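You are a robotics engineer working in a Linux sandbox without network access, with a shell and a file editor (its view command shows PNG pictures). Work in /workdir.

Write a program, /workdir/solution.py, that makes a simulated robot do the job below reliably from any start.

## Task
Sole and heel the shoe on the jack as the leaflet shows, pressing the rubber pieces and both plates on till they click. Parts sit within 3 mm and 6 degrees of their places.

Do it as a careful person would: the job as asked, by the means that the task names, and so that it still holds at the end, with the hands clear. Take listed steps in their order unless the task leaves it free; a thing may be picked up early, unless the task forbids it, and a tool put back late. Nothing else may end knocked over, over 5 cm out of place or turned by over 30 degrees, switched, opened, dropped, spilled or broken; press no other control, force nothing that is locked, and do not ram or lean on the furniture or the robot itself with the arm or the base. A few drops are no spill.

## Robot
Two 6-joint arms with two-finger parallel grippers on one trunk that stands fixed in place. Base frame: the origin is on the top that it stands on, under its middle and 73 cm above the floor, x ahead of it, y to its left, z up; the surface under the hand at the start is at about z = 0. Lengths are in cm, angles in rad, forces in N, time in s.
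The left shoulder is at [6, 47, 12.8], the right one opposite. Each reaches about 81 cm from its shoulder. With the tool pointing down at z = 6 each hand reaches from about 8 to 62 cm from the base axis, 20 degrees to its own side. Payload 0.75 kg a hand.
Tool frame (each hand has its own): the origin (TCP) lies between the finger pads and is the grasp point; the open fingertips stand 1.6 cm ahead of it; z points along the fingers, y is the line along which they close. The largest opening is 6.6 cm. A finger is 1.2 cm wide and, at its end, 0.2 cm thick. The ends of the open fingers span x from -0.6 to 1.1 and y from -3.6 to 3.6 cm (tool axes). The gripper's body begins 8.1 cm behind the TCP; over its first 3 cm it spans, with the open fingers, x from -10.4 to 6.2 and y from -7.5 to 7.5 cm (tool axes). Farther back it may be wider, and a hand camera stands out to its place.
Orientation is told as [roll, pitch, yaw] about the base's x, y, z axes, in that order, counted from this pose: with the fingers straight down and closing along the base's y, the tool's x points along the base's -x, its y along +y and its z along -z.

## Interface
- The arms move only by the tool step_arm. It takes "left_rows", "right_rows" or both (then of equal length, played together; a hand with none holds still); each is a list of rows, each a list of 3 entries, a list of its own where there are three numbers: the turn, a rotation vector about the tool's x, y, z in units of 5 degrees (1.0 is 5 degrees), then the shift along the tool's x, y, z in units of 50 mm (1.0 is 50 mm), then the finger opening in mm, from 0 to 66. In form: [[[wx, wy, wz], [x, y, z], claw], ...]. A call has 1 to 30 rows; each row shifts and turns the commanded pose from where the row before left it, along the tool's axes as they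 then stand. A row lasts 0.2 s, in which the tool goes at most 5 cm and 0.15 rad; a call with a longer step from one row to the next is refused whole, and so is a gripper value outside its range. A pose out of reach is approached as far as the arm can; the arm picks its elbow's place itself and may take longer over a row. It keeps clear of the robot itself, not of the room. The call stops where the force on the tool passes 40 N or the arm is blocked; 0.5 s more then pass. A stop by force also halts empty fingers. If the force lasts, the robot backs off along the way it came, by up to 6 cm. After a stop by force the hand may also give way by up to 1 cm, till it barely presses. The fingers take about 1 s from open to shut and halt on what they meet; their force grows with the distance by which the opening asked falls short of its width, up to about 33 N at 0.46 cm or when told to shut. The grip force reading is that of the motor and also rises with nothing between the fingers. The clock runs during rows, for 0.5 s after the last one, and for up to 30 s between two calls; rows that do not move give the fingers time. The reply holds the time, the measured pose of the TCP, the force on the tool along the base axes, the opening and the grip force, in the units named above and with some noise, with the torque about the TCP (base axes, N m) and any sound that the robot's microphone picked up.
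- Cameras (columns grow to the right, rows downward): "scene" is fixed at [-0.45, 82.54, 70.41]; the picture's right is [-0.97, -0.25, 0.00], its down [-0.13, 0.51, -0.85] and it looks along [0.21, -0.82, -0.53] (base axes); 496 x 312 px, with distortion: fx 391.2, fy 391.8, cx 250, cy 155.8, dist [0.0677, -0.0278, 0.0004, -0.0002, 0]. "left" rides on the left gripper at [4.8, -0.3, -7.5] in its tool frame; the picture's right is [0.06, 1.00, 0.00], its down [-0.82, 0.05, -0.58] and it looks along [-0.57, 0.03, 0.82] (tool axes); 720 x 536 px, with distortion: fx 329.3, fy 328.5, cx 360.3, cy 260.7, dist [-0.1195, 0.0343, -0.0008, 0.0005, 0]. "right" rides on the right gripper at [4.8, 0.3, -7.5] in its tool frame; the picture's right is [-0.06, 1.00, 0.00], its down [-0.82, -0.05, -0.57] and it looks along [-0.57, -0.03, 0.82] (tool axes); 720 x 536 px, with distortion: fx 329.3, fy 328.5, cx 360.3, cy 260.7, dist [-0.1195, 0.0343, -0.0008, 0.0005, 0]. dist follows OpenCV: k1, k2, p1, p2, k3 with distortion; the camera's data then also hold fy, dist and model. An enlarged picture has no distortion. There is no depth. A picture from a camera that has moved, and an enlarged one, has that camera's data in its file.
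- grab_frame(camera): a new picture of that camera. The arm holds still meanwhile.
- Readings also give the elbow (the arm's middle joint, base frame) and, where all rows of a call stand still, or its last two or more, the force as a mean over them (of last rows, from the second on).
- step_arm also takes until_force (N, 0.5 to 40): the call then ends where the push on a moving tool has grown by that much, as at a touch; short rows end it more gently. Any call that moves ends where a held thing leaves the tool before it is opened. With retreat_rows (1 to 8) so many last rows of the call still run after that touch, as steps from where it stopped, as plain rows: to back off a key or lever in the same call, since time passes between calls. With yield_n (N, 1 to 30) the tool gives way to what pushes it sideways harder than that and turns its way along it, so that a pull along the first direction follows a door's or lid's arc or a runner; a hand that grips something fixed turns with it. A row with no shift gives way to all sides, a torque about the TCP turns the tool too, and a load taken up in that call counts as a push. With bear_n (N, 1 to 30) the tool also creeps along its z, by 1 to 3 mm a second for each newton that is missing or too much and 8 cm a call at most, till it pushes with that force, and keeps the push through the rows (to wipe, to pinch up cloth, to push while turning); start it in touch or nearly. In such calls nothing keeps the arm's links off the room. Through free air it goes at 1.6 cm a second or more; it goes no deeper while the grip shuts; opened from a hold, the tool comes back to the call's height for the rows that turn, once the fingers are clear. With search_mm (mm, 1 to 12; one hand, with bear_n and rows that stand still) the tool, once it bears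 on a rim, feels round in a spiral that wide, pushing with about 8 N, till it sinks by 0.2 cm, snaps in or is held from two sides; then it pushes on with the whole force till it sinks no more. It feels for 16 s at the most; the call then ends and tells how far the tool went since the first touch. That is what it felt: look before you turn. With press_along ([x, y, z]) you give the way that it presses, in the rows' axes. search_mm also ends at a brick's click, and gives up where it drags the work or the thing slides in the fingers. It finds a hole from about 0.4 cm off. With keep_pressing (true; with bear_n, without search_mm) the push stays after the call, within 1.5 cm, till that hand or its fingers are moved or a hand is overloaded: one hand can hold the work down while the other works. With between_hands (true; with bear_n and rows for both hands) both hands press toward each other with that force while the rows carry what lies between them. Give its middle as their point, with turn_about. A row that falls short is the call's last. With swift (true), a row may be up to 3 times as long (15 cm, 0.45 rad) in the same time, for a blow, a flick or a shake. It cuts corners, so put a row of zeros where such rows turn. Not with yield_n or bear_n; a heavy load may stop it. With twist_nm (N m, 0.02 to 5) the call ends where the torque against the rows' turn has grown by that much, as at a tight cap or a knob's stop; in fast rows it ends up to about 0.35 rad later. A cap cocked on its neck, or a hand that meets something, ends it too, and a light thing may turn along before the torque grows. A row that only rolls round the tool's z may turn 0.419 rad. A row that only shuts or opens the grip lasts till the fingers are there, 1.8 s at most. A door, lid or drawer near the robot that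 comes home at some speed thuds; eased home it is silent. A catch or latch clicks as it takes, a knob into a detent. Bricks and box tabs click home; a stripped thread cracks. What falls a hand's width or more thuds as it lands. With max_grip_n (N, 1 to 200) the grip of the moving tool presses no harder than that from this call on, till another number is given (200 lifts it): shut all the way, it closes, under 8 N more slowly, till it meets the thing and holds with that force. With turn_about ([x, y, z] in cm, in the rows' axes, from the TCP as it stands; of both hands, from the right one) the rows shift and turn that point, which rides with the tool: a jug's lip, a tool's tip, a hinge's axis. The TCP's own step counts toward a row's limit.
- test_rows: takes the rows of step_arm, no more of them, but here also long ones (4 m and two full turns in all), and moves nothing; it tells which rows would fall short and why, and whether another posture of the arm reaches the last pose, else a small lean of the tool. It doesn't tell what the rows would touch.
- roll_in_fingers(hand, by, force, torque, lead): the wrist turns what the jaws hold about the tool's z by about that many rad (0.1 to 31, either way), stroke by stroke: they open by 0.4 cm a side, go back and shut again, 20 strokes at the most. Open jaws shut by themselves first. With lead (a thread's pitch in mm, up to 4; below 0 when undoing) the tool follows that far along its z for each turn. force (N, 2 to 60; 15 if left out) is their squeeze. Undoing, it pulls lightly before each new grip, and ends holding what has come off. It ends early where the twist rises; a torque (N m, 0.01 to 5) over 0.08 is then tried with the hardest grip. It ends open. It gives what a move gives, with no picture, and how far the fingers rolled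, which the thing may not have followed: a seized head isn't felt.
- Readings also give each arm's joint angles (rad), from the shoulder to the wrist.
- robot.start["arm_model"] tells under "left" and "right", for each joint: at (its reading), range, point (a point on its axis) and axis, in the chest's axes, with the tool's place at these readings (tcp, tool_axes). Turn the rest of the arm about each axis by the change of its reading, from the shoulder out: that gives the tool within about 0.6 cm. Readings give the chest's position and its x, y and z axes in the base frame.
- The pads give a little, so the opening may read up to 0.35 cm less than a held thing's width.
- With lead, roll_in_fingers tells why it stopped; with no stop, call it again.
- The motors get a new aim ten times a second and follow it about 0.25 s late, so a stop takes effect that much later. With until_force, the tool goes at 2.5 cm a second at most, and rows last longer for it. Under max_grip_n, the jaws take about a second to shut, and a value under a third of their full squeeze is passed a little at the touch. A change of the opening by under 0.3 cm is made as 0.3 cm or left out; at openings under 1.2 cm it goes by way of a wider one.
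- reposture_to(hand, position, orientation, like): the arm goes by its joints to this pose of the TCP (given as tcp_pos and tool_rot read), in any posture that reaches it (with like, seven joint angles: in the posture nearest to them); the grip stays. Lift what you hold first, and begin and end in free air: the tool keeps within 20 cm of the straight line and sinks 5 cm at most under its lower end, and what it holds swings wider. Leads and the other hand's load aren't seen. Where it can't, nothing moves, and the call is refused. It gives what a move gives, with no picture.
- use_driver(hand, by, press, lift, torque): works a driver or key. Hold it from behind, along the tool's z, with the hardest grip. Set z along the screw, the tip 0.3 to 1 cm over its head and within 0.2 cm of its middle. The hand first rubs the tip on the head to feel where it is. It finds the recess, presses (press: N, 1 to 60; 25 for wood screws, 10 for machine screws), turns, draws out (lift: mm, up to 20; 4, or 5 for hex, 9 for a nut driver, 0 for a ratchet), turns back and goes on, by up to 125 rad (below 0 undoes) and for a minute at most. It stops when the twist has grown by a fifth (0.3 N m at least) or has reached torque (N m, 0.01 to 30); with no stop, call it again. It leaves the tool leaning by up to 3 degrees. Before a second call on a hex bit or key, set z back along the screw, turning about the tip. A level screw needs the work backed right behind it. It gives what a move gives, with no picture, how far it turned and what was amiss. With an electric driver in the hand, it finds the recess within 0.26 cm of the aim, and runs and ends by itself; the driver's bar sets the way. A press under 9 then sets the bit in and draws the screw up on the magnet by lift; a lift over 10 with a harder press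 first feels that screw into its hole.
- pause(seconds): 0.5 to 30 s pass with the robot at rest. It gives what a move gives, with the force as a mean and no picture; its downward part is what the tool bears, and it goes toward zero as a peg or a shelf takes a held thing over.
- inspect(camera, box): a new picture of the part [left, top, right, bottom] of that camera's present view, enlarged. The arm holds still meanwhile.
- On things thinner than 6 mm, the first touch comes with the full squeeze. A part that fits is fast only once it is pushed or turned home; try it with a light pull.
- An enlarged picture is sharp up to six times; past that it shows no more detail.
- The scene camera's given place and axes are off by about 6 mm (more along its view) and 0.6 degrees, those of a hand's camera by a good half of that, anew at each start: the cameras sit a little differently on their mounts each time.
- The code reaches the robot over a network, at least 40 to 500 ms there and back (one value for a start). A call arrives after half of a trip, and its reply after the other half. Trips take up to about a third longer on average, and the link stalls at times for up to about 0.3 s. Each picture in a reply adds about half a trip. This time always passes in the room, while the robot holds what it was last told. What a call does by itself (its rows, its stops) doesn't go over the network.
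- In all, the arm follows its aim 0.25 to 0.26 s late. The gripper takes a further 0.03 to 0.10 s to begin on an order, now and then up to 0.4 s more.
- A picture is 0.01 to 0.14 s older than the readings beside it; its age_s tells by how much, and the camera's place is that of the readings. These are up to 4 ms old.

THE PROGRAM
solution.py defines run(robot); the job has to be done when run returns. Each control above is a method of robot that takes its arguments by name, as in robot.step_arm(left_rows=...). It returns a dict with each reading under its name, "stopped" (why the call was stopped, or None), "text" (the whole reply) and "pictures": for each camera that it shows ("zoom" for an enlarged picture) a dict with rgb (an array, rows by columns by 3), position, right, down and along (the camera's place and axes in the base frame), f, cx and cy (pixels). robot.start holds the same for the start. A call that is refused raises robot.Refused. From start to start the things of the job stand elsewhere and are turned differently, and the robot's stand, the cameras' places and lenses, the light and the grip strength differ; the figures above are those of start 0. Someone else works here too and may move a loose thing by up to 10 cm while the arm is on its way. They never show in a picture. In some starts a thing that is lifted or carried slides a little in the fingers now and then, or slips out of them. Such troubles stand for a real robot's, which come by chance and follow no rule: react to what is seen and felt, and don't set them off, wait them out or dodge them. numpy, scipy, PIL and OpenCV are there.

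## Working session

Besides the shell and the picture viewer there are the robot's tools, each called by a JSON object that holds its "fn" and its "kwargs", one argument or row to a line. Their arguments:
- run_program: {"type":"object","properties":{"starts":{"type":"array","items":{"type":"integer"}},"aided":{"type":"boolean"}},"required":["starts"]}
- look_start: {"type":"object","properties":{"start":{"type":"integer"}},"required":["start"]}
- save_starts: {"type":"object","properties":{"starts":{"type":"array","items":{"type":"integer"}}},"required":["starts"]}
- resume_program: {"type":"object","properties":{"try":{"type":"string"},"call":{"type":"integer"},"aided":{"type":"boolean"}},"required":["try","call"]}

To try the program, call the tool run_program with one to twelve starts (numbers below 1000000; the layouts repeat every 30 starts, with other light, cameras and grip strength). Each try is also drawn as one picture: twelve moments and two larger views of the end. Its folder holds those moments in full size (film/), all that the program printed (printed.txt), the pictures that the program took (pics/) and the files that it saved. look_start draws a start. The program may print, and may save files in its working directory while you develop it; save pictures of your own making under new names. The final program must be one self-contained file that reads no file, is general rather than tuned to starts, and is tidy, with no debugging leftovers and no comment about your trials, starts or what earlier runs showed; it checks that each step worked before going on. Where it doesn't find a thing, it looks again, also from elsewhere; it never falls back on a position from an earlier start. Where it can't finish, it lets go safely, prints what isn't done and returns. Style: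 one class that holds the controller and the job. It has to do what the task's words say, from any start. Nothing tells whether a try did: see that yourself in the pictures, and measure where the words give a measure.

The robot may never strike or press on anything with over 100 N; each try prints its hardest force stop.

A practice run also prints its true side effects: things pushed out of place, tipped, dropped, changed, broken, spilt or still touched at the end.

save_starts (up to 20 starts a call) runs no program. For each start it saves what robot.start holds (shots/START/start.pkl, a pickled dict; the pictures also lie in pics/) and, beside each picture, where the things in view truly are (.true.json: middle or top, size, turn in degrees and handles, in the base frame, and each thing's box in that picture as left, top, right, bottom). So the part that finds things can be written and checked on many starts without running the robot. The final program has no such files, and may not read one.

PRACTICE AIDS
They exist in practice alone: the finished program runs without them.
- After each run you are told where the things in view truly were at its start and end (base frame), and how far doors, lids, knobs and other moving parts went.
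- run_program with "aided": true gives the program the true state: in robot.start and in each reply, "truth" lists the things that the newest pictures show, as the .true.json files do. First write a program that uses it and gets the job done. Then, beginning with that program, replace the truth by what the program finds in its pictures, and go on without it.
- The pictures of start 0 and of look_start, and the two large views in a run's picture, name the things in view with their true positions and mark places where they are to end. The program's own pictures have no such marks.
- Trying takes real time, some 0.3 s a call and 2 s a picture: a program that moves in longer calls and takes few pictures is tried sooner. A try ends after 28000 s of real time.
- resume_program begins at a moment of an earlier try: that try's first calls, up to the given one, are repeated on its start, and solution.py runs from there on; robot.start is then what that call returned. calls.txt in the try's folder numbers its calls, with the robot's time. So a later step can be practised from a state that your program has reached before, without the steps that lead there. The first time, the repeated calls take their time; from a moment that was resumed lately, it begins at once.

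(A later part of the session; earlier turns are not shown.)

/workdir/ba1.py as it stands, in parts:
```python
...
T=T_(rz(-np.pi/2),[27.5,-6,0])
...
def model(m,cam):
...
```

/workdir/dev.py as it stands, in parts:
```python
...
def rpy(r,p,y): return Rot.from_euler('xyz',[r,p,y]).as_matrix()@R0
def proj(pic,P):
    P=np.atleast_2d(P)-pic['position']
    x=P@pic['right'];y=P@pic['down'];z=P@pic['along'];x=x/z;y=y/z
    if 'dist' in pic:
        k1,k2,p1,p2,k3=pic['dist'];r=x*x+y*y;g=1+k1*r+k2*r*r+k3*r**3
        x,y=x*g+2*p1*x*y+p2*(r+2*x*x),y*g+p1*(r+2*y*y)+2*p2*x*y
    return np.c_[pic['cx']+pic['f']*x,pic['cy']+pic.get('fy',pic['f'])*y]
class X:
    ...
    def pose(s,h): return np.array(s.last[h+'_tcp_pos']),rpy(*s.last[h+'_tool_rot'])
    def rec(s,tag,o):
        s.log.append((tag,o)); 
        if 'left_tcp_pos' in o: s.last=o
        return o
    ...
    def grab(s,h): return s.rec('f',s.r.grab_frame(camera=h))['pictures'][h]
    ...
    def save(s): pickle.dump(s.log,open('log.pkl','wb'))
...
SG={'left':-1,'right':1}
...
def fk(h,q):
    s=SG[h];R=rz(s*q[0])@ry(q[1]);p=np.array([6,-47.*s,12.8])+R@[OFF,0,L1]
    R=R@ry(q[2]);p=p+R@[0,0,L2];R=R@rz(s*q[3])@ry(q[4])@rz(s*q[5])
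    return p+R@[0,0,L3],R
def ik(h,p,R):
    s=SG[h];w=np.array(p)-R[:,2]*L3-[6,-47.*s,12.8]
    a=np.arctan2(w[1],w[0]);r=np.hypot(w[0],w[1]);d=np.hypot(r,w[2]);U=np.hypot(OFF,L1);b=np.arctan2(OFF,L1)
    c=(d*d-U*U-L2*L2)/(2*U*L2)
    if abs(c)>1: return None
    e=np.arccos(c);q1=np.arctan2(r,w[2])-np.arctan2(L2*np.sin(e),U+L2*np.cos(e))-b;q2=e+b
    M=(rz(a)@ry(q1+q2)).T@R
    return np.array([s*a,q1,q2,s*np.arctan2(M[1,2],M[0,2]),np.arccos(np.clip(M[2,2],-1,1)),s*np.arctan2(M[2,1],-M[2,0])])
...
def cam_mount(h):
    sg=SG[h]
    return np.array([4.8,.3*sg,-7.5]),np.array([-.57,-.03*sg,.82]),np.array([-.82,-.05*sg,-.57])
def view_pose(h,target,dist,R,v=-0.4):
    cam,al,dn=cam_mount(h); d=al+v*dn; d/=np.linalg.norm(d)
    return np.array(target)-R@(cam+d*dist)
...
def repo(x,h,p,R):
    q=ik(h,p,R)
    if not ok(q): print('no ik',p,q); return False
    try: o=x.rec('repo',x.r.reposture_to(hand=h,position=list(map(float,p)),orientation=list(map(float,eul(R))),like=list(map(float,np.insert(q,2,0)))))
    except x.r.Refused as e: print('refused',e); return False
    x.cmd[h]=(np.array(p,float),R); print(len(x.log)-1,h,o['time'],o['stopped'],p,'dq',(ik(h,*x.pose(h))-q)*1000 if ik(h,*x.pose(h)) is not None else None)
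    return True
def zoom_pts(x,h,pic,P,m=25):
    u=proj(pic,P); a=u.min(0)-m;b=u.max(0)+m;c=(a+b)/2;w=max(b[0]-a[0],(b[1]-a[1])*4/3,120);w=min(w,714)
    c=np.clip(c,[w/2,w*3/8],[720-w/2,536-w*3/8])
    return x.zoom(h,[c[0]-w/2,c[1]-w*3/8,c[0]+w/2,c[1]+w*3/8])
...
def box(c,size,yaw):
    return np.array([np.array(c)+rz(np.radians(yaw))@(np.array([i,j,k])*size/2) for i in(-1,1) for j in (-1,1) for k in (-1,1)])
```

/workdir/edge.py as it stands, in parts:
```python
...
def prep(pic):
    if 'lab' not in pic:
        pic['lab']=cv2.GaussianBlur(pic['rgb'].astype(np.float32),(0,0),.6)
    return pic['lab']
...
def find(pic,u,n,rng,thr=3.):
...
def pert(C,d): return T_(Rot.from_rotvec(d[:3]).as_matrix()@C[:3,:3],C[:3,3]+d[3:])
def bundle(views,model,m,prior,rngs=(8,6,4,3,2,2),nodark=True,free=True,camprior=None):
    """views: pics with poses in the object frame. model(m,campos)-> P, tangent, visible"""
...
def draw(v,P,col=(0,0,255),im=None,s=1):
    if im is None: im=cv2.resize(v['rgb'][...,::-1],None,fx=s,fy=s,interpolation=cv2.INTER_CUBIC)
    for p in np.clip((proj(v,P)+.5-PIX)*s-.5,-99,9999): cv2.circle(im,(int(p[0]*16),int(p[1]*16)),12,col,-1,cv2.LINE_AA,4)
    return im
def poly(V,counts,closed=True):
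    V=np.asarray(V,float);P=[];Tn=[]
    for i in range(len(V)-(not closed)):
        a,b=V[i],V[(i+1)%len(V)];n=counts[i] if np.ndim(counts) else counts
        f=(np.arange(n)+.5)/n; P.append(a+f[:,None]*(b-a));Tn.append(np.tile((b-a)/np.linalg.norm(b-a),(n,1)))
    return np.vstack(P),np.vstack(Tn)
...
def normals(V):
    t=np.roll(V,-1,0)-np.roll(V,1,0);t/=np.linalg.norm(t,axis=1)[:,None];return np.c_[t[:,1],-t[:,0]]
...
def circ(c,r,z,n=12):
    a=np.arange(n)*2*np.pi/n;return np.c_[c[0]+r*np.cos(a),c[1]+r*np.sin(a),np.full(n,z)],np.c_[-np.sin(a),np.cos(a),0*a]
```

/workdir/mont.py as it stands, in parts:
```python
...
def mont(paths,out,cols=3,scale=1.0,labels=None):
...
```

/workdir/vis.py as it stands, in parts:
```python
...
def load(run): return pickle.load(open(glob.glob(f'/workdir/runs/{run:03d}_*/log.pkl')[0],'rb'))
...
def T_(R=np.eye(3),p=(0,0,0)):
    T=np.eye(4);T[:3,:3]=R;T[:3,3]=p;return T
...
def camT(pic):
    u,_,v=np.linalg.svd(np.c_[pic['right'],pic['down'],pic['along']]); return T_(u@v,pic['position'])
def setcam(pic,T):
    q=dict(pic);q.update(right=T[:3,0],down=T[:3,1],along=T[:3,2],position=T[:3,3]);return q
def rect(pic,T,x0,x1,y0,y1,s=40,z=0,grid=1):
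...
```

View /workdir/v/a.png

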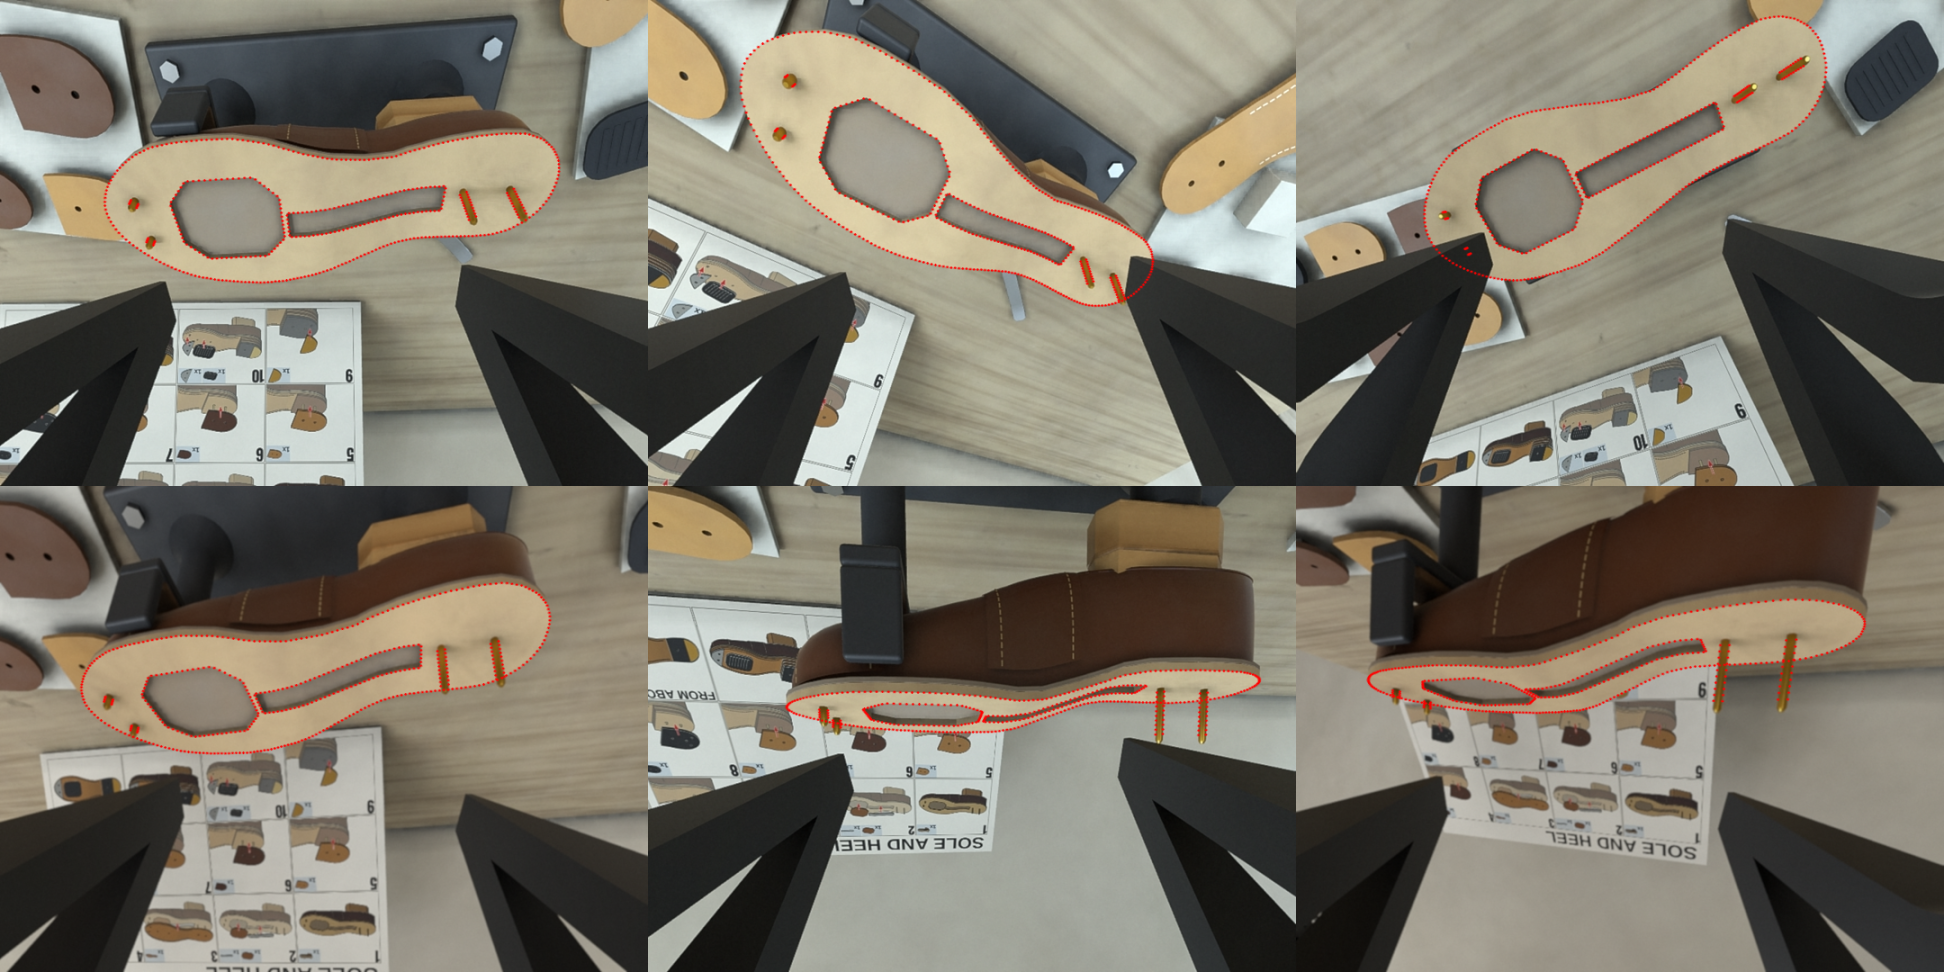

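```bash
cd /workdir; cat >> edge.py <<'E'
def omaps(pic,sc=1.,blur=1.5,cap=8.):
    img=cv2.GaussianBlur(cv2.resize(prep(pic),None,fx=sc,fy=sc,interpolation=cv2.INTER_AREA),(0,0),.8)
    gx=cv2.Sobel(img,-1,1,0)/8;gy=cv2.Sobel(img,-1,0,1)/8
    a=(gx*gx-gy*gy).sum(2);b=2*(gx*gy).sum(2);mag=np.sqrt(np.hypot(a,b))+1e-6
    w=np.minimum(mag/cap,1)/mag**2
    return [cv2.GaussianBlur((w*(a*np.cos(2*t)+b*np.sin(2*t))).astype(np.float32),(0,0),blur) for t in np.arange(12)*np.pi/12]
def shift_search(v,P,Tn,R=60,sc=.5,rolls=(-4,-2,0,2,4),scales=(-.04,0,.04)):
    M=[np.pad(m,R+200) for m in omaps(v,sc)];best=(-1,)
    C=camT(v);dist=np.linalg.norm(P.mean(0)-C[:3,3]);ax=(P.mean(0)-C[:3,3])/dist
    for ro in rolls:
      for s in scales:
        w=setcam(v,pert(C,np.r_[ax*np.radians(ro),ax*s*dist]))
        u=proj(w,P);t=proj(w,P+.01*Tn)-u;k=np.round((np.arctan2(t[:,1],t[:,0])+np.pi/2)/np.pi*12).astype(int)%12
        U=np.round(u*sc).astype(int)+200;acc=np.zeros((2*R+1,2*R+1),np.float32)
        for (x,y),o in zip(U,k):
            if 0<=x<M[0].shape[1]-2*R-1 and 0<=y<M[0].shape[0]-2*R-1: acc+=M[o][y:y+2*R+1,x:x+2*R+1]
        j,i=np.unravel_index(acc.argmax(),acc.shape)
        if acc.max()/len(P)>best[0]: best=(acc.max()/len(P),w,np.array([i-R,j-R])/sc)
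    s,w,d=best;u0=proj(w,P.mean(0))[0]
    ray=lambda u:camT(w)[:3,:3]@np.r_[(u[0]-w['cx'])/w['f'],(u[1]-w['cy'])/w['f'],1]
    r=Rot.align_vectors([ray(u0)],[ray(u0+d)])[0].as_rotvec()
    return s,setcam(w,pert(camT(w),np.r_[r,0,0,0]))
def fitpose(v,model,rngs=(10,8,6,4,3,2,2),nodark=True):
    import io,contextlib
    vs=[v]
    with contextlib.redirect_stdout(io.StringIO()): bundle(vs,lambda m,c:model(c),np.zeros(0),lambda m:np.zeros(0),rngs,nodark,False)
    v=vs[0];P,Tn,vis=model(v['position']);u=proj(v,P); t=proj(v,P+.01*Tn)-u;t/=np.linalg.norm(t,axis=1)[:,None]
    d,good,stg,dark=find(v,np.clip(u,-50,800),np.c_[t[:,1],-t[:,0]],2);good&=vis
    return v,(good&(abs(d)<.5)).mean(),np.median(abs(d[good])) if good.any() else 9
def mount(h,start):
    "nominal camera in tool frame, from the start picture"
    return np.linalg.inv(T_(rpy(*start[h+'_tool_rot']),start[h+'_tcp_pos']))@camT(start['pictures'][h])
E
cat > err1.py <<'E'
from ba1 import *
m,_=pickle.load(open('ba1.pkl','rb'))
out=[]
for run in (8,6):
  L=load(run)
  for tag,o in L:
    for k,p in o.get('pictures',{}).items():
        if run==8 and tag=='start' and k!='right': continue
        if run==6 and (tag!='f' or not 12<o['time']<17): continue
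        h=tag[1] if k=='zoom' else k
        v=setcam(p,np.linalg.inv(T)@camT(p))
        P,Tn,vis=model(m,v['position'])
        s,v=shift_search(v,P[:420:2],Tn[:420:2])
        v,fr,md=fitpose(v,lambda c:model(m,c))
        Mt=mount(h,L[0][1]);A=camT(p)@np.linalg.inv(Mt);B=T@camT(v)@np.linalg.inv(Mt)
        qa=ik(h,A[:3,3],A[:3,:3]);qb=ik(h,B[:3,3],B[:3,:3])
        print(h[0],'%.2f %.2f %.2f'%(s,fr,md),qa,'dp',B[:3,3]-A[:3,3],'w',np.degrees(Rot.from_matrix(A[:3,:3].T@B[:3,:3]).as_rotvec()),'dq',None if qb is None else np.degrees(qb-qa).round(2))
        if fr>.5: out.append(v)
pickle.dump(out,open('shoeviews.pkl','wb'))
for s in range(4):
    d=pickle.load(open(f'shots/{s}/start.pkl','rb'))
    for h in SG: print(mount(h,d)[:3].ravel(),d['pictures'][h]['f'])
E
python3 err1.py
```

```text
r 0.68 0.87 0.12 [ 0.854 -0.073  1.353 -0.002  1.872  0.852] dp [-0.121 -0.101 -0.122] w [-1.972  3.07   0.067] dq [-2.17  0.01  0.31  3.74  0.31 -0.99]
r 0.72 0.59 0.26 [ 1.404  0.241  1.042 -0.399  1.789  1.296] dp [ 0.079 -0.25   0.266] w [1.47  5.028 0.804] dq [-2.25  2.12 -4.82  4.48  4.6  -1.09]
r 0.71 0.97 0.08 [ 1.706  0.216  1.401 -0.788  1.662  1.67 ] dp [ 0.227 -1.04  -0.655] w [1.982 3.615 0.424] dq [-1.5  -0.93  0.95  3.63  0.58 -0.29]
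r 0.73 0.94 0.06 [ 1.232  0.1    1.234 -0.18   1.612  0.605] dp [-0.227 -0.252 -0.122] w [-2.327  2.419  1.051] dq [-1.52 -0.22  0.11  3.58  0.56 -0.28]
r 0.60 0.77 0.08 [ 1.085  0.577  0.46  -0.003  2.118 -0.111] dp [-0.203 -0.227  0.058] w [-2.926 -0.359 -0.722] dq [-1.17 -1.56  2.74  3.39 -1.19 -0.18]
r 0.62 0.78 0.06 [ 1.018 -0.172  1.674  0.089  1.183 -0.199] dp [-0.319  0.01   0.253] w [-2.639 -0.72   2.567] dq [-1.25 -0.38  0.18  3.53  0.16  0.15]
r 0.57 0.76 0.07 [ 0.943  0.32   0.846  0.179  1.883 -0.99 ] dp [-0.584 -0.123  0.353] w [-1.547 -3.246  0.095] dq [-1.12 -1.32  1.83  3.82 -0.77  0.05]
r 0.66 0.94 0.08 [0.933 0.511 0.679 0.21  2.006 1.414] dp [ 0.067 -0.613  0.239] w [-0.125  3.716 -0.384] dq [-1.99 -0.69  1.29  3.89  0.35 -0.8 ]
r 0.67 0.88 0.12 [ 1.841  0.1    1.884 -1.101  1.462  1.943] dp [ 0.568 -1.366 -0.669] w [3.516 3.344 0.949] dq [-1.38 -0.68  0.26  3.95  1.17 -0.47]
l 0.72 0.97 0.08 [ 1.547  0.43   0.881 -0.561  1.632  1.15 ] dp [0.165 0.316 0.312] w [-0.5    0.481 -2.577] dq [-0.31  0.02 -0.83  0.28  1.18  1.91]
l 0.62 0.80 0.14 [ 1.1   -0.062  1.653  0.161  0.907 -0.258] dp [0.168 0.502 0.051] w [-0.015  0.155 -2.671] dq [-0.62 -0.62  0.54  0.39  0.33  1.95]
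l 0.68 0.94 0.14 [ 1.74   0.139  1.792 -1.193  1.124  1.761] dp [0.23  0.366 0.184] w [-0.428  0.288 -2.643] dq [-0.25 -0.61  0.26  0.52  0.27  2.01]Traceback (most recent call last):
  File "/workdir/err1.py", line 9, in <module>
    if run==6 and (tag!='f' or not 12<o['time']<17): continue
                                      ~^^^^^^^^
KeyError: 'time'
```

```bash
cd /workdir; cat > err2.py <<'E'
from ba1 import *
m,_=pickle.load(open('ba1.pkl','rb'))
L=load(8);S=pickle.load(open('shots/0/start.pkl','rb'))
data=[]
for run in (8,6,4):
  for tag,o in load(run):
    for k,p in o.get('pictures',{}).items():
        if tag=='start' and (k!='right' or run!=8): continue
        if run!=8 and (k!='right'): continue
        h=tag[1] if k=='zoom' else k
        v=setcam(p,np.linalg.inv(T)@camT(p))
        P,Tn,vis=model(m,v['position'])
        s,v=shift_search(v,P[:420:2],Tn[:420:2])
        if s<.4: continue
        v,fr,md=fitpose(v,lambda c:model(m,c))
        if fr>.55: data.append((h,p,v))
pickle.dump(data,open('shoeviews.pkl','wb'))
E
cat > err3.py <<'E'
from ba1 import *
data=pickle.load(open('shoeviews.pkl','rb'));S=pickle.load(open('shots/0/start.pkl','rb'))
for s in range(3):
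    d=pickle.load(open(f'shots/{s}/start.pkl','rb'))
    for h in SG: print(mount(h,d)[:3].ravel(),d['pictures'][h]['f'])
for h in ('right','left'):
    Mt=mount(h,S);D=[]
    for hh,p,v in data:
        if hh==h:
            A=camT(p)@np.linalg.inv(Mt);D.append((ik(h,A[:3,3],A[:3,:3]),T@camT(v)))
    def res(z):
        r=[]
        for q,B in D:
            p,R=fk(h,q+z[:6]);C=T_(R,p)@Mt@T_(Rot.from_rotvec(z[6:9]).as_matrix(),z[9:12])
            r+=list(np.degrees(Rot.from_matrix(B[:3,:3]@C[:3,:3].T).as_rotvec())/.3)+list((B[:3,3]-C[:3,3]-[0,0,z[12]])/.1)
        return np.r_[r,z[:6]/.04,z[6:9]/.007,z[9:12]/.3,z[12]/.3]
    s=least_squares(res,np.zeros(13));print(h,np.degrees(s.x[:9]),s.x[9:]);print(s.fun[:-13].reshape(-1,6)*[.3,.3,.3,.1,.1,.1])
E
python3 err2.py; python3 err3.py
```

```text
[ 0.06  -0.816 -0.574  4.807  0.998  0.049  0.036 -0.389 -0.001 -0.575  0.818 -7.363] 329.3
[-0.059 -0.817 -0.574  4.717  0.998 -0.05  -0.033  0.371 -0.002 -0.575  0.818 -7.56 ] 329.3
[ 0.059 -0.817 -0.574  4.846  0.998  0.05   0.032 -0.256  0.002 -0.575  0.818 -7.389] 329.3
[-0.062 -0.817 -0.574  4.757  0.998 -0.049 -0.037  0.204  0.001 -0.575  0.818 -7.509] 329.3
[ 0.06  -0.816 -0.574  4.827  0.998  0.05   0.033 -0.227  0.002 -0.575  0.818 -7.416] 329.3
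[-0.061 -0.816 -0.575  4.815  0.998 -0.049 -0.037  0.197  0.002 -0.576  0.817 -7.503] 329.3
right [-1.52  -0.818  0.67   4.001  0.538 -0.163 -0.104 -0.345 -0.27 ] [ 0.108  0.454  0.066 -0.384]
[[ 0.144  0.04   0.043  0.196 -0.024 -0.093]
 [-0.956  1.191 -0.822  0.137  0.478  0.662]
 [ 0.102 -0.297  0.377 -0.102 -0.206 -0.072]
 [ 0.098 -0.065  0.085 -0.06  -0.024 -0.031]
 [ 0.196 -0.161 -0.049 -0.178 -0.195 -0.193]
 [ 0.23  -0.089  0.09   0.069  0.026  0.032]
 [ 0.183  0.003 -0.082 -0.008 -0.094 -0.123]
 [ 0.081  0.137 -0.08  -0.068 -0.061 -0.109]
 [-0.023 -0.166  0.182 -0.076 -0.074  0.071]
 [ 0.09   0.139 -0.105 -0.022 -0.097 -0.136]
 [ 0.123 -0.33   0.24  -0.022 -0.065 -0.05 ]]
left [-0.438 -0.394  0.336  0.144  0.173  2.175  0.167  0.04  -0.052] [-0.006  0.035 -0.159  0.069]
[[ 0.232  0.064  0.075 -0.02  -0.045  0.073]
 [-0.108  0.051 -0.057  0.056  0.032 -0.128]
 [-0.092  0.11  -0.066 -0.021 -0.008  0.062]]
```

```bash
cd /workdir; cat >> dev.py <<'E'
CAL0={'right':np.radians([-1.52,-0.6,0.5,3.8,0.4,-0.2]),'left':np.radians([-0.44,-0.39,0.34,0.3,0.17,2.1])}
def truecam(x,h):
    p,R=x.pose(h); p,R=fk(h,ik(h,p,R)+CAL0[h]); cam,al,dn=cam_mount(h); al=al/np.linalg.norm(al); dn=dn-al*(al@dn); dn/=np.linalg.norm(dn)
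    pic=dict(x.r.start['pictures'][h]); pic.update(position=p+R@cam,along=R@al,down=R@dn,right=R@np.cross(dn,al)); return pic
E
cat > solution.py <<'E'
import sys; sys.path.insert(0,'/workdir')
from dev import *
def run(robot):
    x=X(robot); t0=time.time()
    B={'lift':box([32.4,-35.8,2.1],[7.1,6.2,.5],-101),'rubber':box([21.4,-43,2.1],[7.1,6.2,.5],-101),'brass':box([31.1,-42.3,2],[2.7,5.5,.5],-101),'toe':box([30.1,-47.9,2],[2.7,6.8,.5],-101),
       'cork':box([28.2,26.1,2],[5.8,4.8,.5],-73),'pad':box([30.9,17.3,2],[6.6,5.4,.5],-73),'shank':box([40,4.9,.4],[8.8,1.4,.8],-137),'sole':box([12.9,15.5,1.2],[25,9,2.4],155)}
    def st(h,c,r,p,y,d,names):
        R=rpy(r,p,y)
        if repo(x,h,view_pose(h,c,d,R,-.45),R):
            x.rec('p',robot.pause(seconds=.5))
            for n in names: zoom_pts(x,h,truecam(x,h),B[n],18); x.log[-1]=((n,h),x.log[-1][1])
    try:
        for a in ((0,.15,0,24),(0,-.45,0.1,22),(0,-.4,1.4,22),(0,-.4,-1.5,22),(0,-.1,2.8,24)):
            st('right',[28,-42,2],*a,['lift','rubber','brass','toe'])
        repo(x,'right',np.array([35,-47,28.]),rpy(0,0,0))
        for a in ((0,.15,0,22),(0,-.5,0.1,22),(0,-.4,-1.4,22),(0,-.4,1.4,22)):
            st('left',[29.5,22,2],*a,['cork','pad'])
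        repo(x,'left',np.array([30,25,25.]),rpy(0,0,0))
        for a in ((0,.15,-1.9,30),(0,-.4,-1.9,28),(0,-.9,-1.9,28),(0,0,-.5,32),(0,-.1,-3.0,32)):
            st('left',[12.9,15.5,1.2],*a,['sole'])
        repo(x,'left',np.array([35,25,25.]),rpy(0,0,0))
        for a in ((0,0,-.8,20),(0,-.5,-.8,20),(0,-.95,-.8,20),(0,-.5,-1.6,20),(0,-.8,-1.8,20)):
            st('left',[40,4.9,.4],*a,['shank'])
        repo(x,'left',np.array([35,25,25.]),rpy(0,0,0))
        for c in (66,45,25,0):
            o=x.rec('g',robot.step_arm(right_rows=[[[0,0,0],[0,0,0],c]],left_rows=[[[0,0,0],[0,0,0],c]])); print(o['time'],o['right_opening'],o['left_opening'])
            for h in SG: x.grab(h); x.log[-1]=(('finger',h),x.log[-1][1])
        print(time.time()-t0)
    finally: x.save()
E
```

```text
(no output)
```

{"fn": "run_program", "kwargs": {
  "starts": [0]
}}

```text
start 0: the program ran to its end; ended at 99 s after 92 calls; force stops 0; side effects: none; picture: runs/009_start0/film.png
truly, at the start (base frame, cm): steel shank middle [40.0, 4.9, 0.3], turned -137.0 degrees; cork filler middle [28.2, 26.1, 2.0], turned -73.0 degrees; leather outsole middle [12.9, 15.5, 1.2], turned 155.0 degrees; brown heel lift middle [25.0, -25.0, 2.1], turned -101.0 degrees; tan heel lift middle [34.2, -26.8, 2.1], turned -101.0 degrees; brown heel lift middle [32.4, -35.8, 2.1], turned -101.0 degrees; tan heel lift middle [23.2, -34.0, 2.1], turned -101.0 degrees; rubber heel piece middle [21.4, -43.0, 2.1], turned -101.0 degrees; brass heel plate middle [31.1, -42.3, 1.8], turned -101.0 degrees; steel toe plate middle [30.1, -47.9, 2.0], turned -101.0 degrees; rubber grip pad middle [30.9, 17.3, 1.8], turned -73.0 degrees; lasted shoe middle [27.5, -6.0, 10.3], turned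 -90.0 degrees; heel parts board middle [27.7, -35.1, 0.9], turned -101.0 degrees; leaflet middle [57.0, -24.6, 13.3], turned -93.0 degrees; sole parts board middle [22.0, 25.8, 1.8], turned -73.0 degrees
truly, at the end (base frame, cm): steel shank middle [40.0, 4.9, 0.3], turned -137.0 degrees; cork filler middle [28.2, 26.1, 2.0], turned -73.0 degrees; leather outsole middle [12.9, 15.5, 1.2], turned 155.0 degrees; brown heel lift middle [25.0, -25.0, 2.1], turned -101.0 degrees; tan heel lift middle [34.2, -26.8, 2.1], turned -101.0 degrees; brown heel lift middle [32.4, -35.8, 2.1], turned -101.0 degrees; tan heel lift middle [23.2, -34.0, 2.1], turned -101.0 degrees; rubber heel piece middle [21.4, -43.0, 2.1], turned -101.0 degrees; brass heel plate middle [31.1, -42.3, 1.8], turned -101.0 degrees; steel toe plate middle [30.1, -47.9, 2.0], turned -101.0 degrees; rubber grip pad middle [30.9, 17.3, 1.8], turned -73.0 degrees; sole parts board middle [22.0, 25.8, 1.8], turned -73.0 degrees; heel parts board middle [27.7, -35.1, 0.9], turned -101.0 degrees; lasted shoe middle [27.5, -6.0, 10.3], turned -90.0 degrees; leaflet middle [57.0, -24.6, 13.3], turned -93.0 degrees
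1 right 1.6 None [ 30.795 -42.136  17.852] dq [ 4.319 27.589 -5.594 -3.873  4.083  3.794]
7 right 5.7 None [ 22.584 -42.693  15.051] dq [ 1.23  12.424 -4.495  0.177  8.938  1.135]
13 right 10.5 None [ 27.332 -46.754  15.307] dq [ 1.3   -1.85  13.253 -6.684 -2.721  2.866]
19 right 16.8 None [ 27.512 -37.224  15.307] dq [-2.932 -1.007 13.043  2.761 -2.917 -4.649]
25 right 23.6 None [ 29.189 -42.279  18.051] dq [ 1.766 23.592 10.703 -1.87  -0.062  5.985]
31 right 28.8 None [ 35. -47.  28.] dq [ 3.183  1.271 12.62  -0.095 -1.891 -7.83 ]
32 left 30.5 None [32.364 22.149 15.853] dq [-4.604 -1.044  0.017 -3.517  2.576 -4.109]
36 left 33.8 None [23.412 21.539 14.762] dq [ -5.053  31.134 -10.392  12.145  10.195  -7.863]
40 left 38.4 None [28.832 26.754 15.307] dq [ 4.506 24.61  -2.736 -4.997  6.206  2.386]
44 left 43.6 None [28.537 17.296 15.307] dq [-1.978  1.078 16.814  3.902 -8.104 -3.485]
48 left 47.5 None [30. 25. 25.] dq [ 1.997 29.846 -1.194 -1.905  3.117  5.66 ]
49 left 49.3 None [12.153 13.021 23.048] dq [-4.216  2.78  14.752  1.937 -3.166  8.183]
52 left 52.4 None [15.624 23.139 19.511] dq [ 6.615 19.658 -4.338 -9.327  5.089  9.244]
55 left 55.7 None [18.141 30.507 13.381] dq [ 7.509 -0.462 -6.687 -9.754 -4.365  7.02 ]
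58 left 60.3 None [11.997 16.086 25.156] dq [-4.87   1.046 13.49   3.174 -2.748 -5.744]
61 left 64.7 None [16.336 15.908 24.929] dq [ 2.47   2.784 12.354 -2.212 -1.64   2.822]
64 left 68.8 None [35. 25. 25.] dq [ 3.243  2.66  13.558  1.199  0.382 -5.738]
65 left 70.6 None [40.904  4.204 12.56 ] dq [-2.513  5.929 16.258  0.003 -1.092  8.466]
68 left 74.1 None [36.746  8.485 11.613] dq [-3.408 39.767 -4.659  4.434  7.777 -2.784]
71 left 79.2 None [33.683 11.638  8.392] dq [ -3.028  33.017  -0.251 -13.806   6.537  11.143]
74 left 85.0 None [40.304  9.732 11.613] dq [ 3.432  3.723 15.133 -6.205 -2.717  6.482]
77 left 87.8 None [41.962 12.592  9.682] dq [  4.505   2.685  -2.337 -13.475  -6.766   5.258]
80 left 92.0 None [35. 25. 25.] dq [-2.495 31.146 18.912  1.315 -9.858 -7.814]
92.9 6.6 6.6
94.9 4.5 4.5
96.6 2.5 2.5
98.5 0.0 0.0
134.22162890434265
```

```bash
cd /workdir; cat > parts0.py <<'E'
from edge import *
S=pickle.load(open('shots/0/start.pkl','rb'))
MT={h:mount(h,S) for h in SG}
def calib(p,h,cal=CAL0):
    A=camT(p)@np.linalg.inv(MT[h]);pp,R=fk(h,ik(h,A[:3,3],A[:3,:3])+cal[h]);return setcam(p,T_(R,pp)@MT[h])
POSE={'lift':([32.4,-35.8,2.3],-101),'rubber':([21.4,-43,2.4],-101),'brass':([31.1,-42.3,2.2],-101),'toe':([30.1,-47.9,2.2],-101),'cork':([28.2,26.1,2.2],-73),'pad':([30.9,17.3,2.2],-73),'shank':([40,4.9,.4],-137),'sole':([12.9,15.5,1.2],155)}
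def views(n):
    T=T_(rz(np.radians(POSE[n][1])),POSE[n][0]);out=[]
    for tag,o in load(9):
        if tag[0]==n:
            p=calib(o['pictures']['zoom'],tag[1]);out.append(setcam(p,np.linalg.inv(T)@camT(p)))
    return out
if __name__=='__main__':
    mont([rect(views(n)[0],np.eye(4),-4.5,4.5,-4.5,4.5,60) for n in ('lift','rubber','brass','toe','cork','pad')],'v/a.png',3)
    mont([v['rgb'][::-1,::-1,::-1].copy() for n in('shank','sole') for v in views(n)],'v/b.png',4,.66)
E
python3 parts0.py
```

```text
(no output)
```

View /workdir/v/a.png

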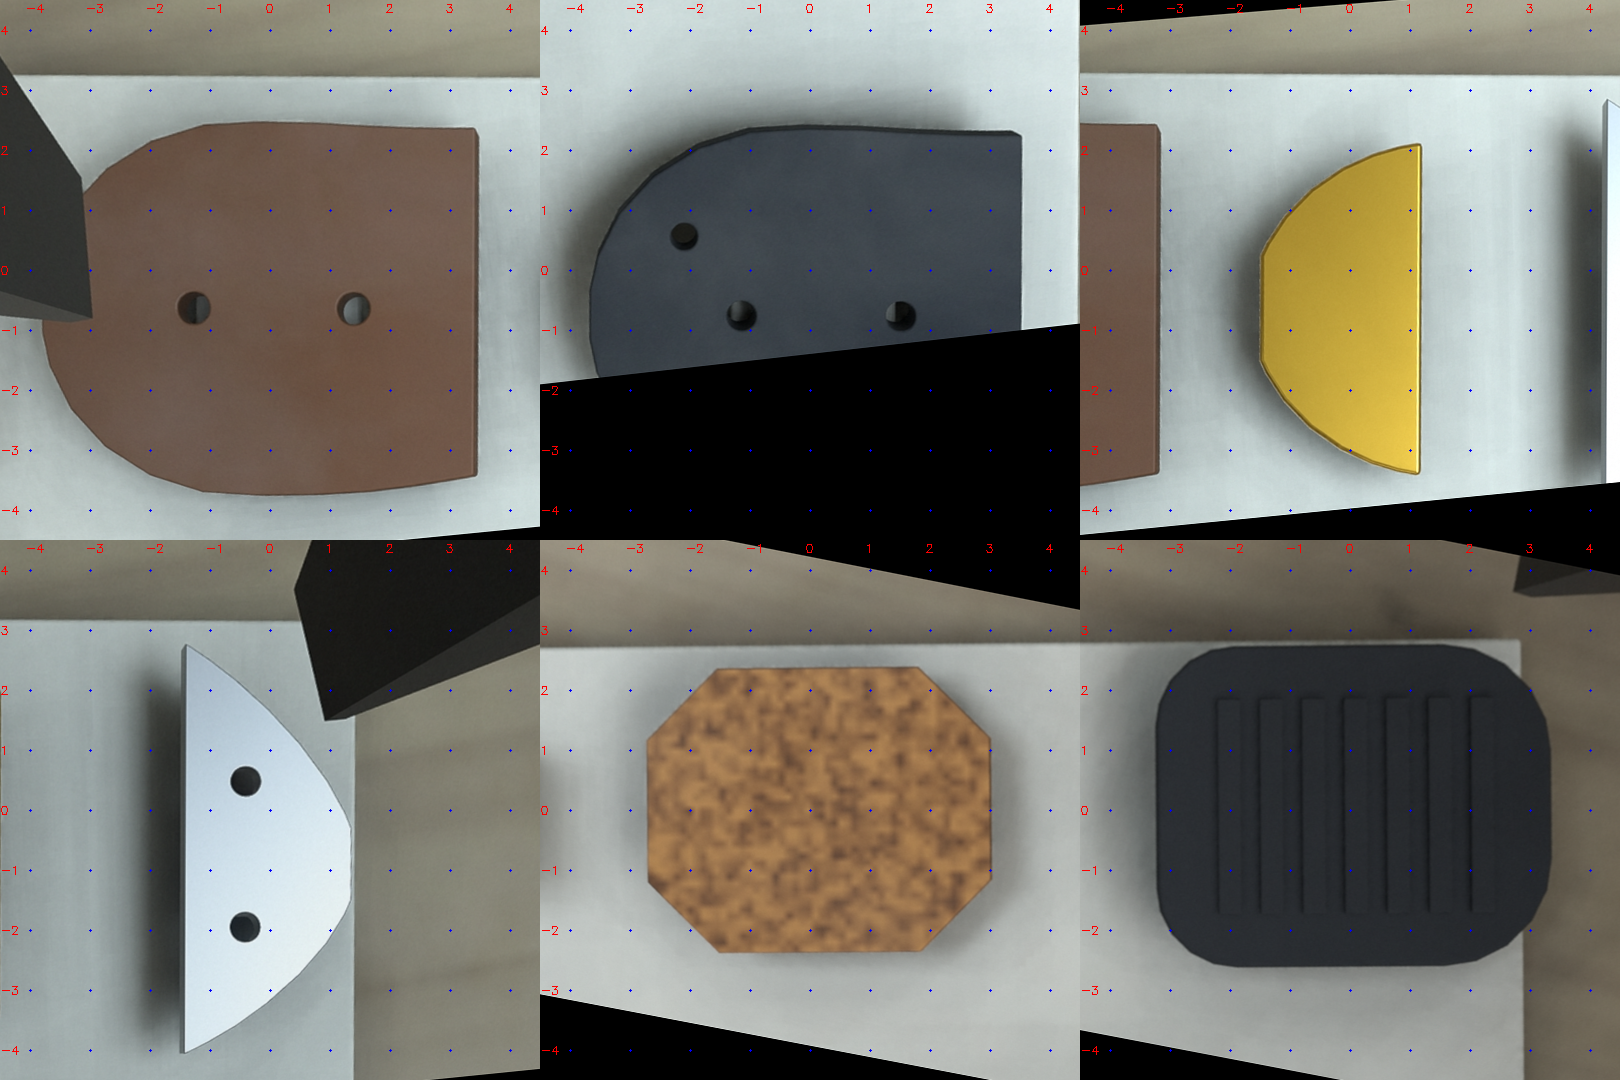

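View /workdir/v/b.png

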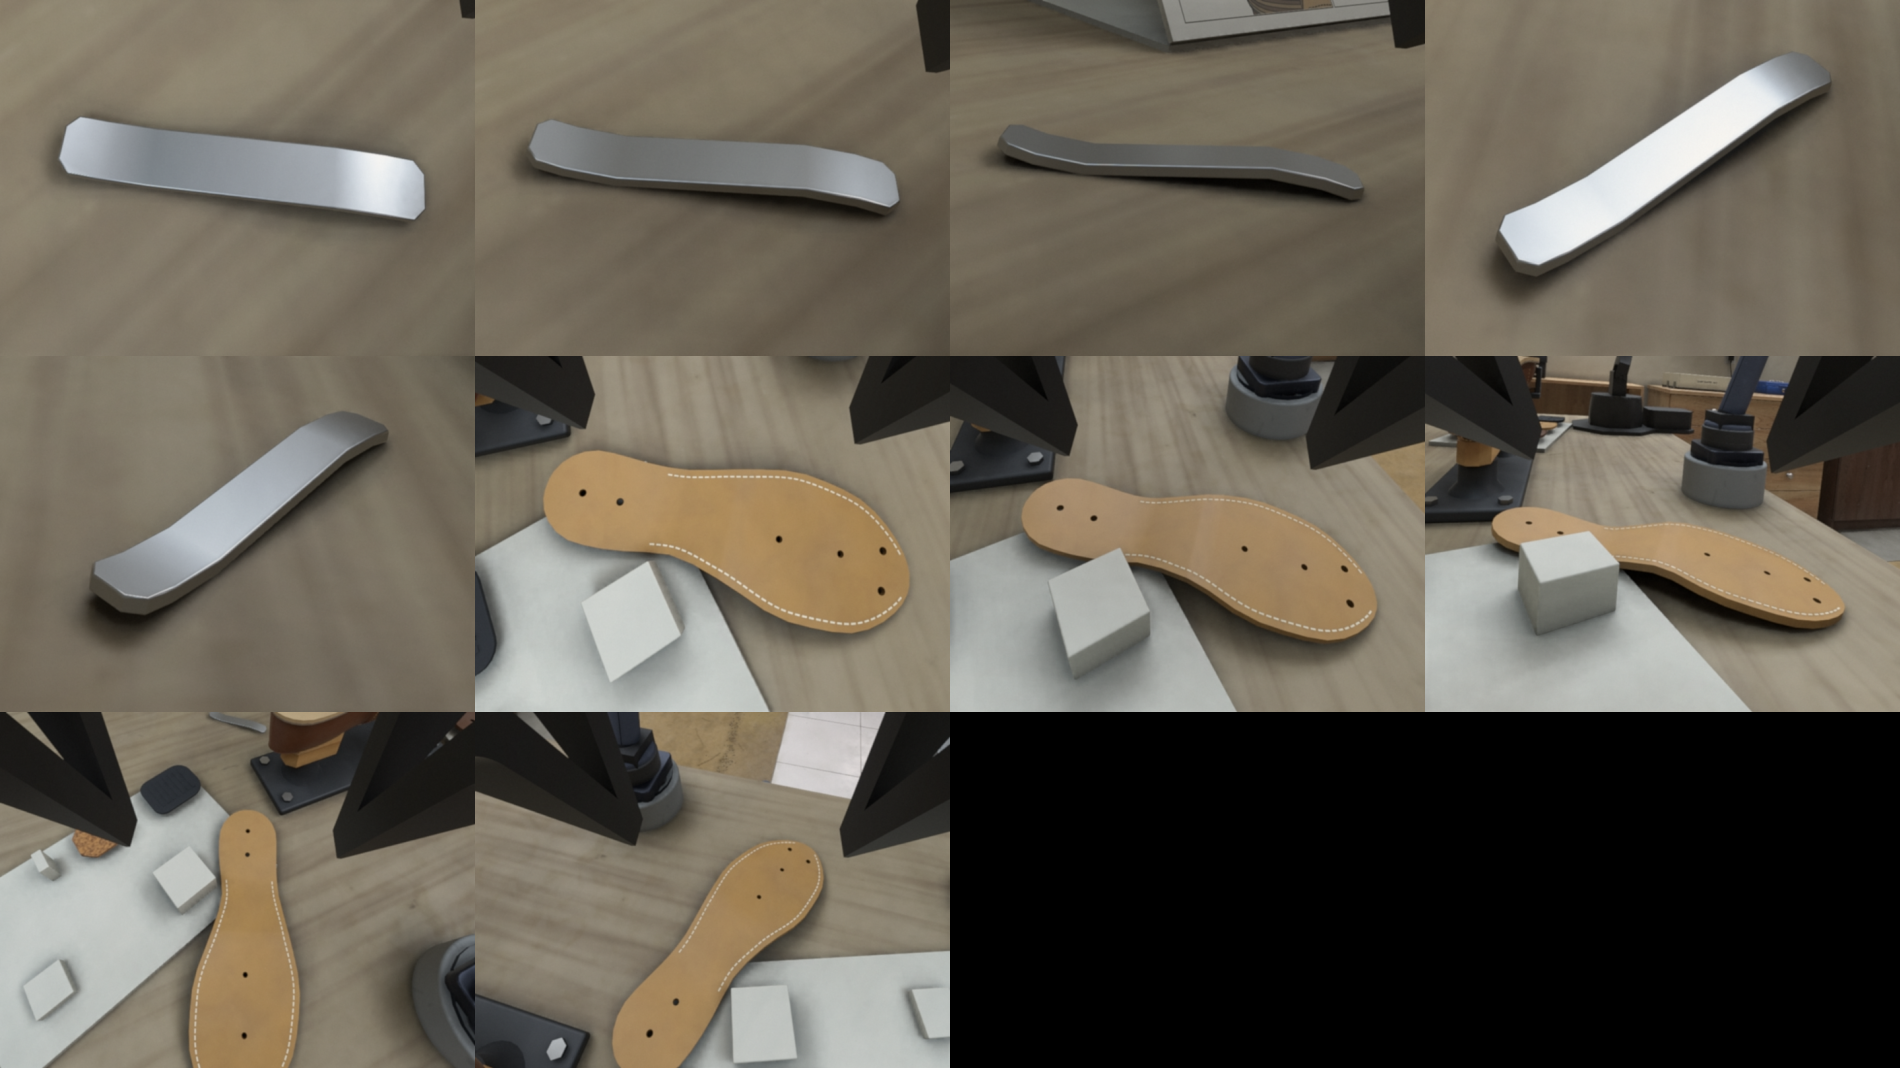

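```bash
cd /workdir; cat > parts1.py <<'E'
from parts0 import *
import ba1,sys
ms,_=pickle.load(open('ba1.pkl','rb'));SV=ba1.V0+ba1.N0*ms[-120:,None]
def ccw(V): return V if np.sum(V[:,0]*np.roll(V[:,1],-1)-V[:,1]*np.roll(V[:,0],-1))>0 else V[::-1]
def px(pts,ox,oy): V=np.array([((x-ox)/60-4.5,4.5-(y-oy)/60) for x,y in pts]); return V
def chain(V,step):
    out=[]
    for a,b in zip(V,np.roll(V,-1,0)):
        n=max(1,int(round(np.linalg.norm(b-a)/step)));out+=[a+(b-a)*k/n for k in range(n)]
    return np.array(out)
lift=[(476,130),(380,126),(300,122),(250,122),(203,126),(152,142),(107,170),(72,208),(50,255),(42,310),(50,365),(72,410),(107,446),(152,474),(203,491),(270,495),(350,492),(420,484),(476,474)]
INIT={'lift':(px(lift,0,0),px([(194,308),(354,308)],0,0),.5),
'rubber':(px(lift,0,0),px([(194,308),(354,308),(137,229),(137,387)],0,0),.6),
'brass':(px([(1420,145),(1385,153),(1345,172),(1310,198),(1283,228),(1262,258),(1262,360),(1283,392),(1310,422),(1345,448),(1385,467),(1420,474)],1080,0),np.zeros((0,2)),.4),
'toe':(px([(186,646),(225,672),(265,705),(300,742),(332,785),(351,826),(351,903),(330,937),(298,974),(262,1003),(222,1032),(185,1052)],0,540),px([(246,781),(245,927)],0,540),.4),
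'cork':(px([(717,669),(919,667),(991,738),(991,880),(920,951),(719,952),(648,881),(648,740)],540,540),np.zeros((0,2)),.4),
'pad':(px([(1240,647),(1440,645),(1475,650),(1510,668),(1538,700),(1550,745),(1551,865),(1540,905),(1515,942),(1478,960),(1440,965),(1240,966),(1200,957),(1172,932),(1157,890),(1156,720),(1168,685),(1198,657)],1080,540),np.zeros((0,2)),.4)}
def make(n):
    V,H,th=INIT[n];c=(V.min(0)+V.max(0))/2;V=ccw(V-c);H=H-c
    V=chain(V,10 if n=='cork' else .45);nh=len(H);nv=len(V)
    def model(m,cam):
        W=m[2+2*nh:].reshape(-1,2);P,Tn=poly(W,16 if n=='cork' else 4);z=np.zeros(len(P))
        face=((cam[:2]-P)*np.c_[Tn[:,1],-Tn[:,0]]).sum(1)/np.linalg.norm(cam-np.c_[P,z],axis=1)
        out=[(np.c_[P,z],np.c_[Tn,z],(face<0)|(face>.25)),(np.c_[P,z-m[0]],np.c_[Tn,z],face>.25)]
        for k in range(nh): out.append((*circ(m[2+2*k:4+2*k],m[1],0,16),np.ones(16,bool)))
        return [np.concatenate(k) for k in zip(*out)]
    m0=np.r_[th,.25,H.ravel(),V.ravel()]
    tv=np.c_[-normals(V)[:,1],normals(V)[:,0]]
    def prior(m):
        W=m[2+2*nh:].reshape(-1,2);h=m[2:2+2*nh].reshape(-1,2)
        r=list((W.min(0)+W.max(0))*300)+list(((W-V)*tv).sum(1)*(5 if n!='cork' else 0))+list((W-V).ravel()*1)
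        if n in('lift','rubber'): r+=[(h[1,0]-h[0,0]-2.627)*1000,(h[1,1]-h[0,1])*1000]
        elif n=='toe': r+=[(h[0,1]-h[1,1]-2.381)*1000,(h[1,0]-h[0,0])*1000]
        else: r+=[(np.ptp(W[:,1])-{'brass':5.47,'cork':4.78,'pad':5.36}[n])*1000,np.sum(V[:,0]*W[:,1]-V[:,1]*W[:,0])*30]
        return np.array(r)
    return model,m0,prior,nh
if __name__=='__main__':
  res={};ims=[]
  for n in INIT:
    model,m0,prior,nh=make(n);vs=[]
    for v in views(n):
        P,Tn,vis=model(m0,v['position']);s,w=shift_search(v,P[vis][::2],Tn[vis][::2],70,.35,(-2,0,2),(-.03,0,.03))
        w,fr,md=fitpose(w,lambda c:model(m0,c),(12,8,6,4),False)
        if s>.3: vs.append(w)
    import io,contextlib
    with contextlib.redirect_stdout(io.StringIO()) as f: m=bundle(vs,model,m0,prior,(8,6,4,4,3,3),False)
    print(n,f.getvalue().split('\n')[-2]); W=m[2+2*nh:].reshape(-1,2);print(m[:2+2*nh],W.min(0),W.max(0))
    res[n]=(m[0],m[1],m[2:2+2*nh].reshape(-1,2),W)
    for v in vs[:4]:
        P,Tn,vis=model(m,v['position']);ims.append(draw(v,P[vis]))
  pickle.dump(res,open('parts1.pkl','wb'));mont(ims,'v/a.png',6,.45)
E
python3 parts1.py
```

```text
lift 3 [(144, 0.1), (334, 0.09), (268, 0.09), (91, 0.55), (160, 0.07)]
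[ 0.455  0.27  -1.063  0.004  1.564  0.004] [-3.567 -3.07 ] [3.567 3.07 ]
rubber 3 [(88, 0.21), (171, 0.1), (164, 0.14), (284, 0.08), (307, 0.08)]
[ 0.564  0.239 -1.056 -0.006  1.571 -0.006 -2.006  1.294 -2.011 -1.303] [-3.554 -3.069] [3.554 3.069]
brass 3 [(72, 0.36), (48, 0.98), (168, 0.12), (148, 0.11), (38, 0.88)]
[0.328 0.25 ] [-1.396 -2.735] [1.396 2.735]
toe 3 [(120, 0.11), (146, 0.18), (91, 0.08), (240, 0.07), (64, 0.08)]
[ 0.401  0.245 -0.368  1.094 -0.368 -1.287] [-1.334 -3.337] [1.334 3.337]
cork 3 [(96, 0.09), (174, 0.16), (101, 0.26), (128, 0.12)]
[0.321 0.25 ] [-2.892 -2.39 ] [2.892 2.39 ]
pad 3 [(148, 0.14), (212, 0.11), (224, 0.14), (98, 0.1)]
[0.326 0.25 ] [-3.315 -2.68 ] [3.315 2.68 ]
```

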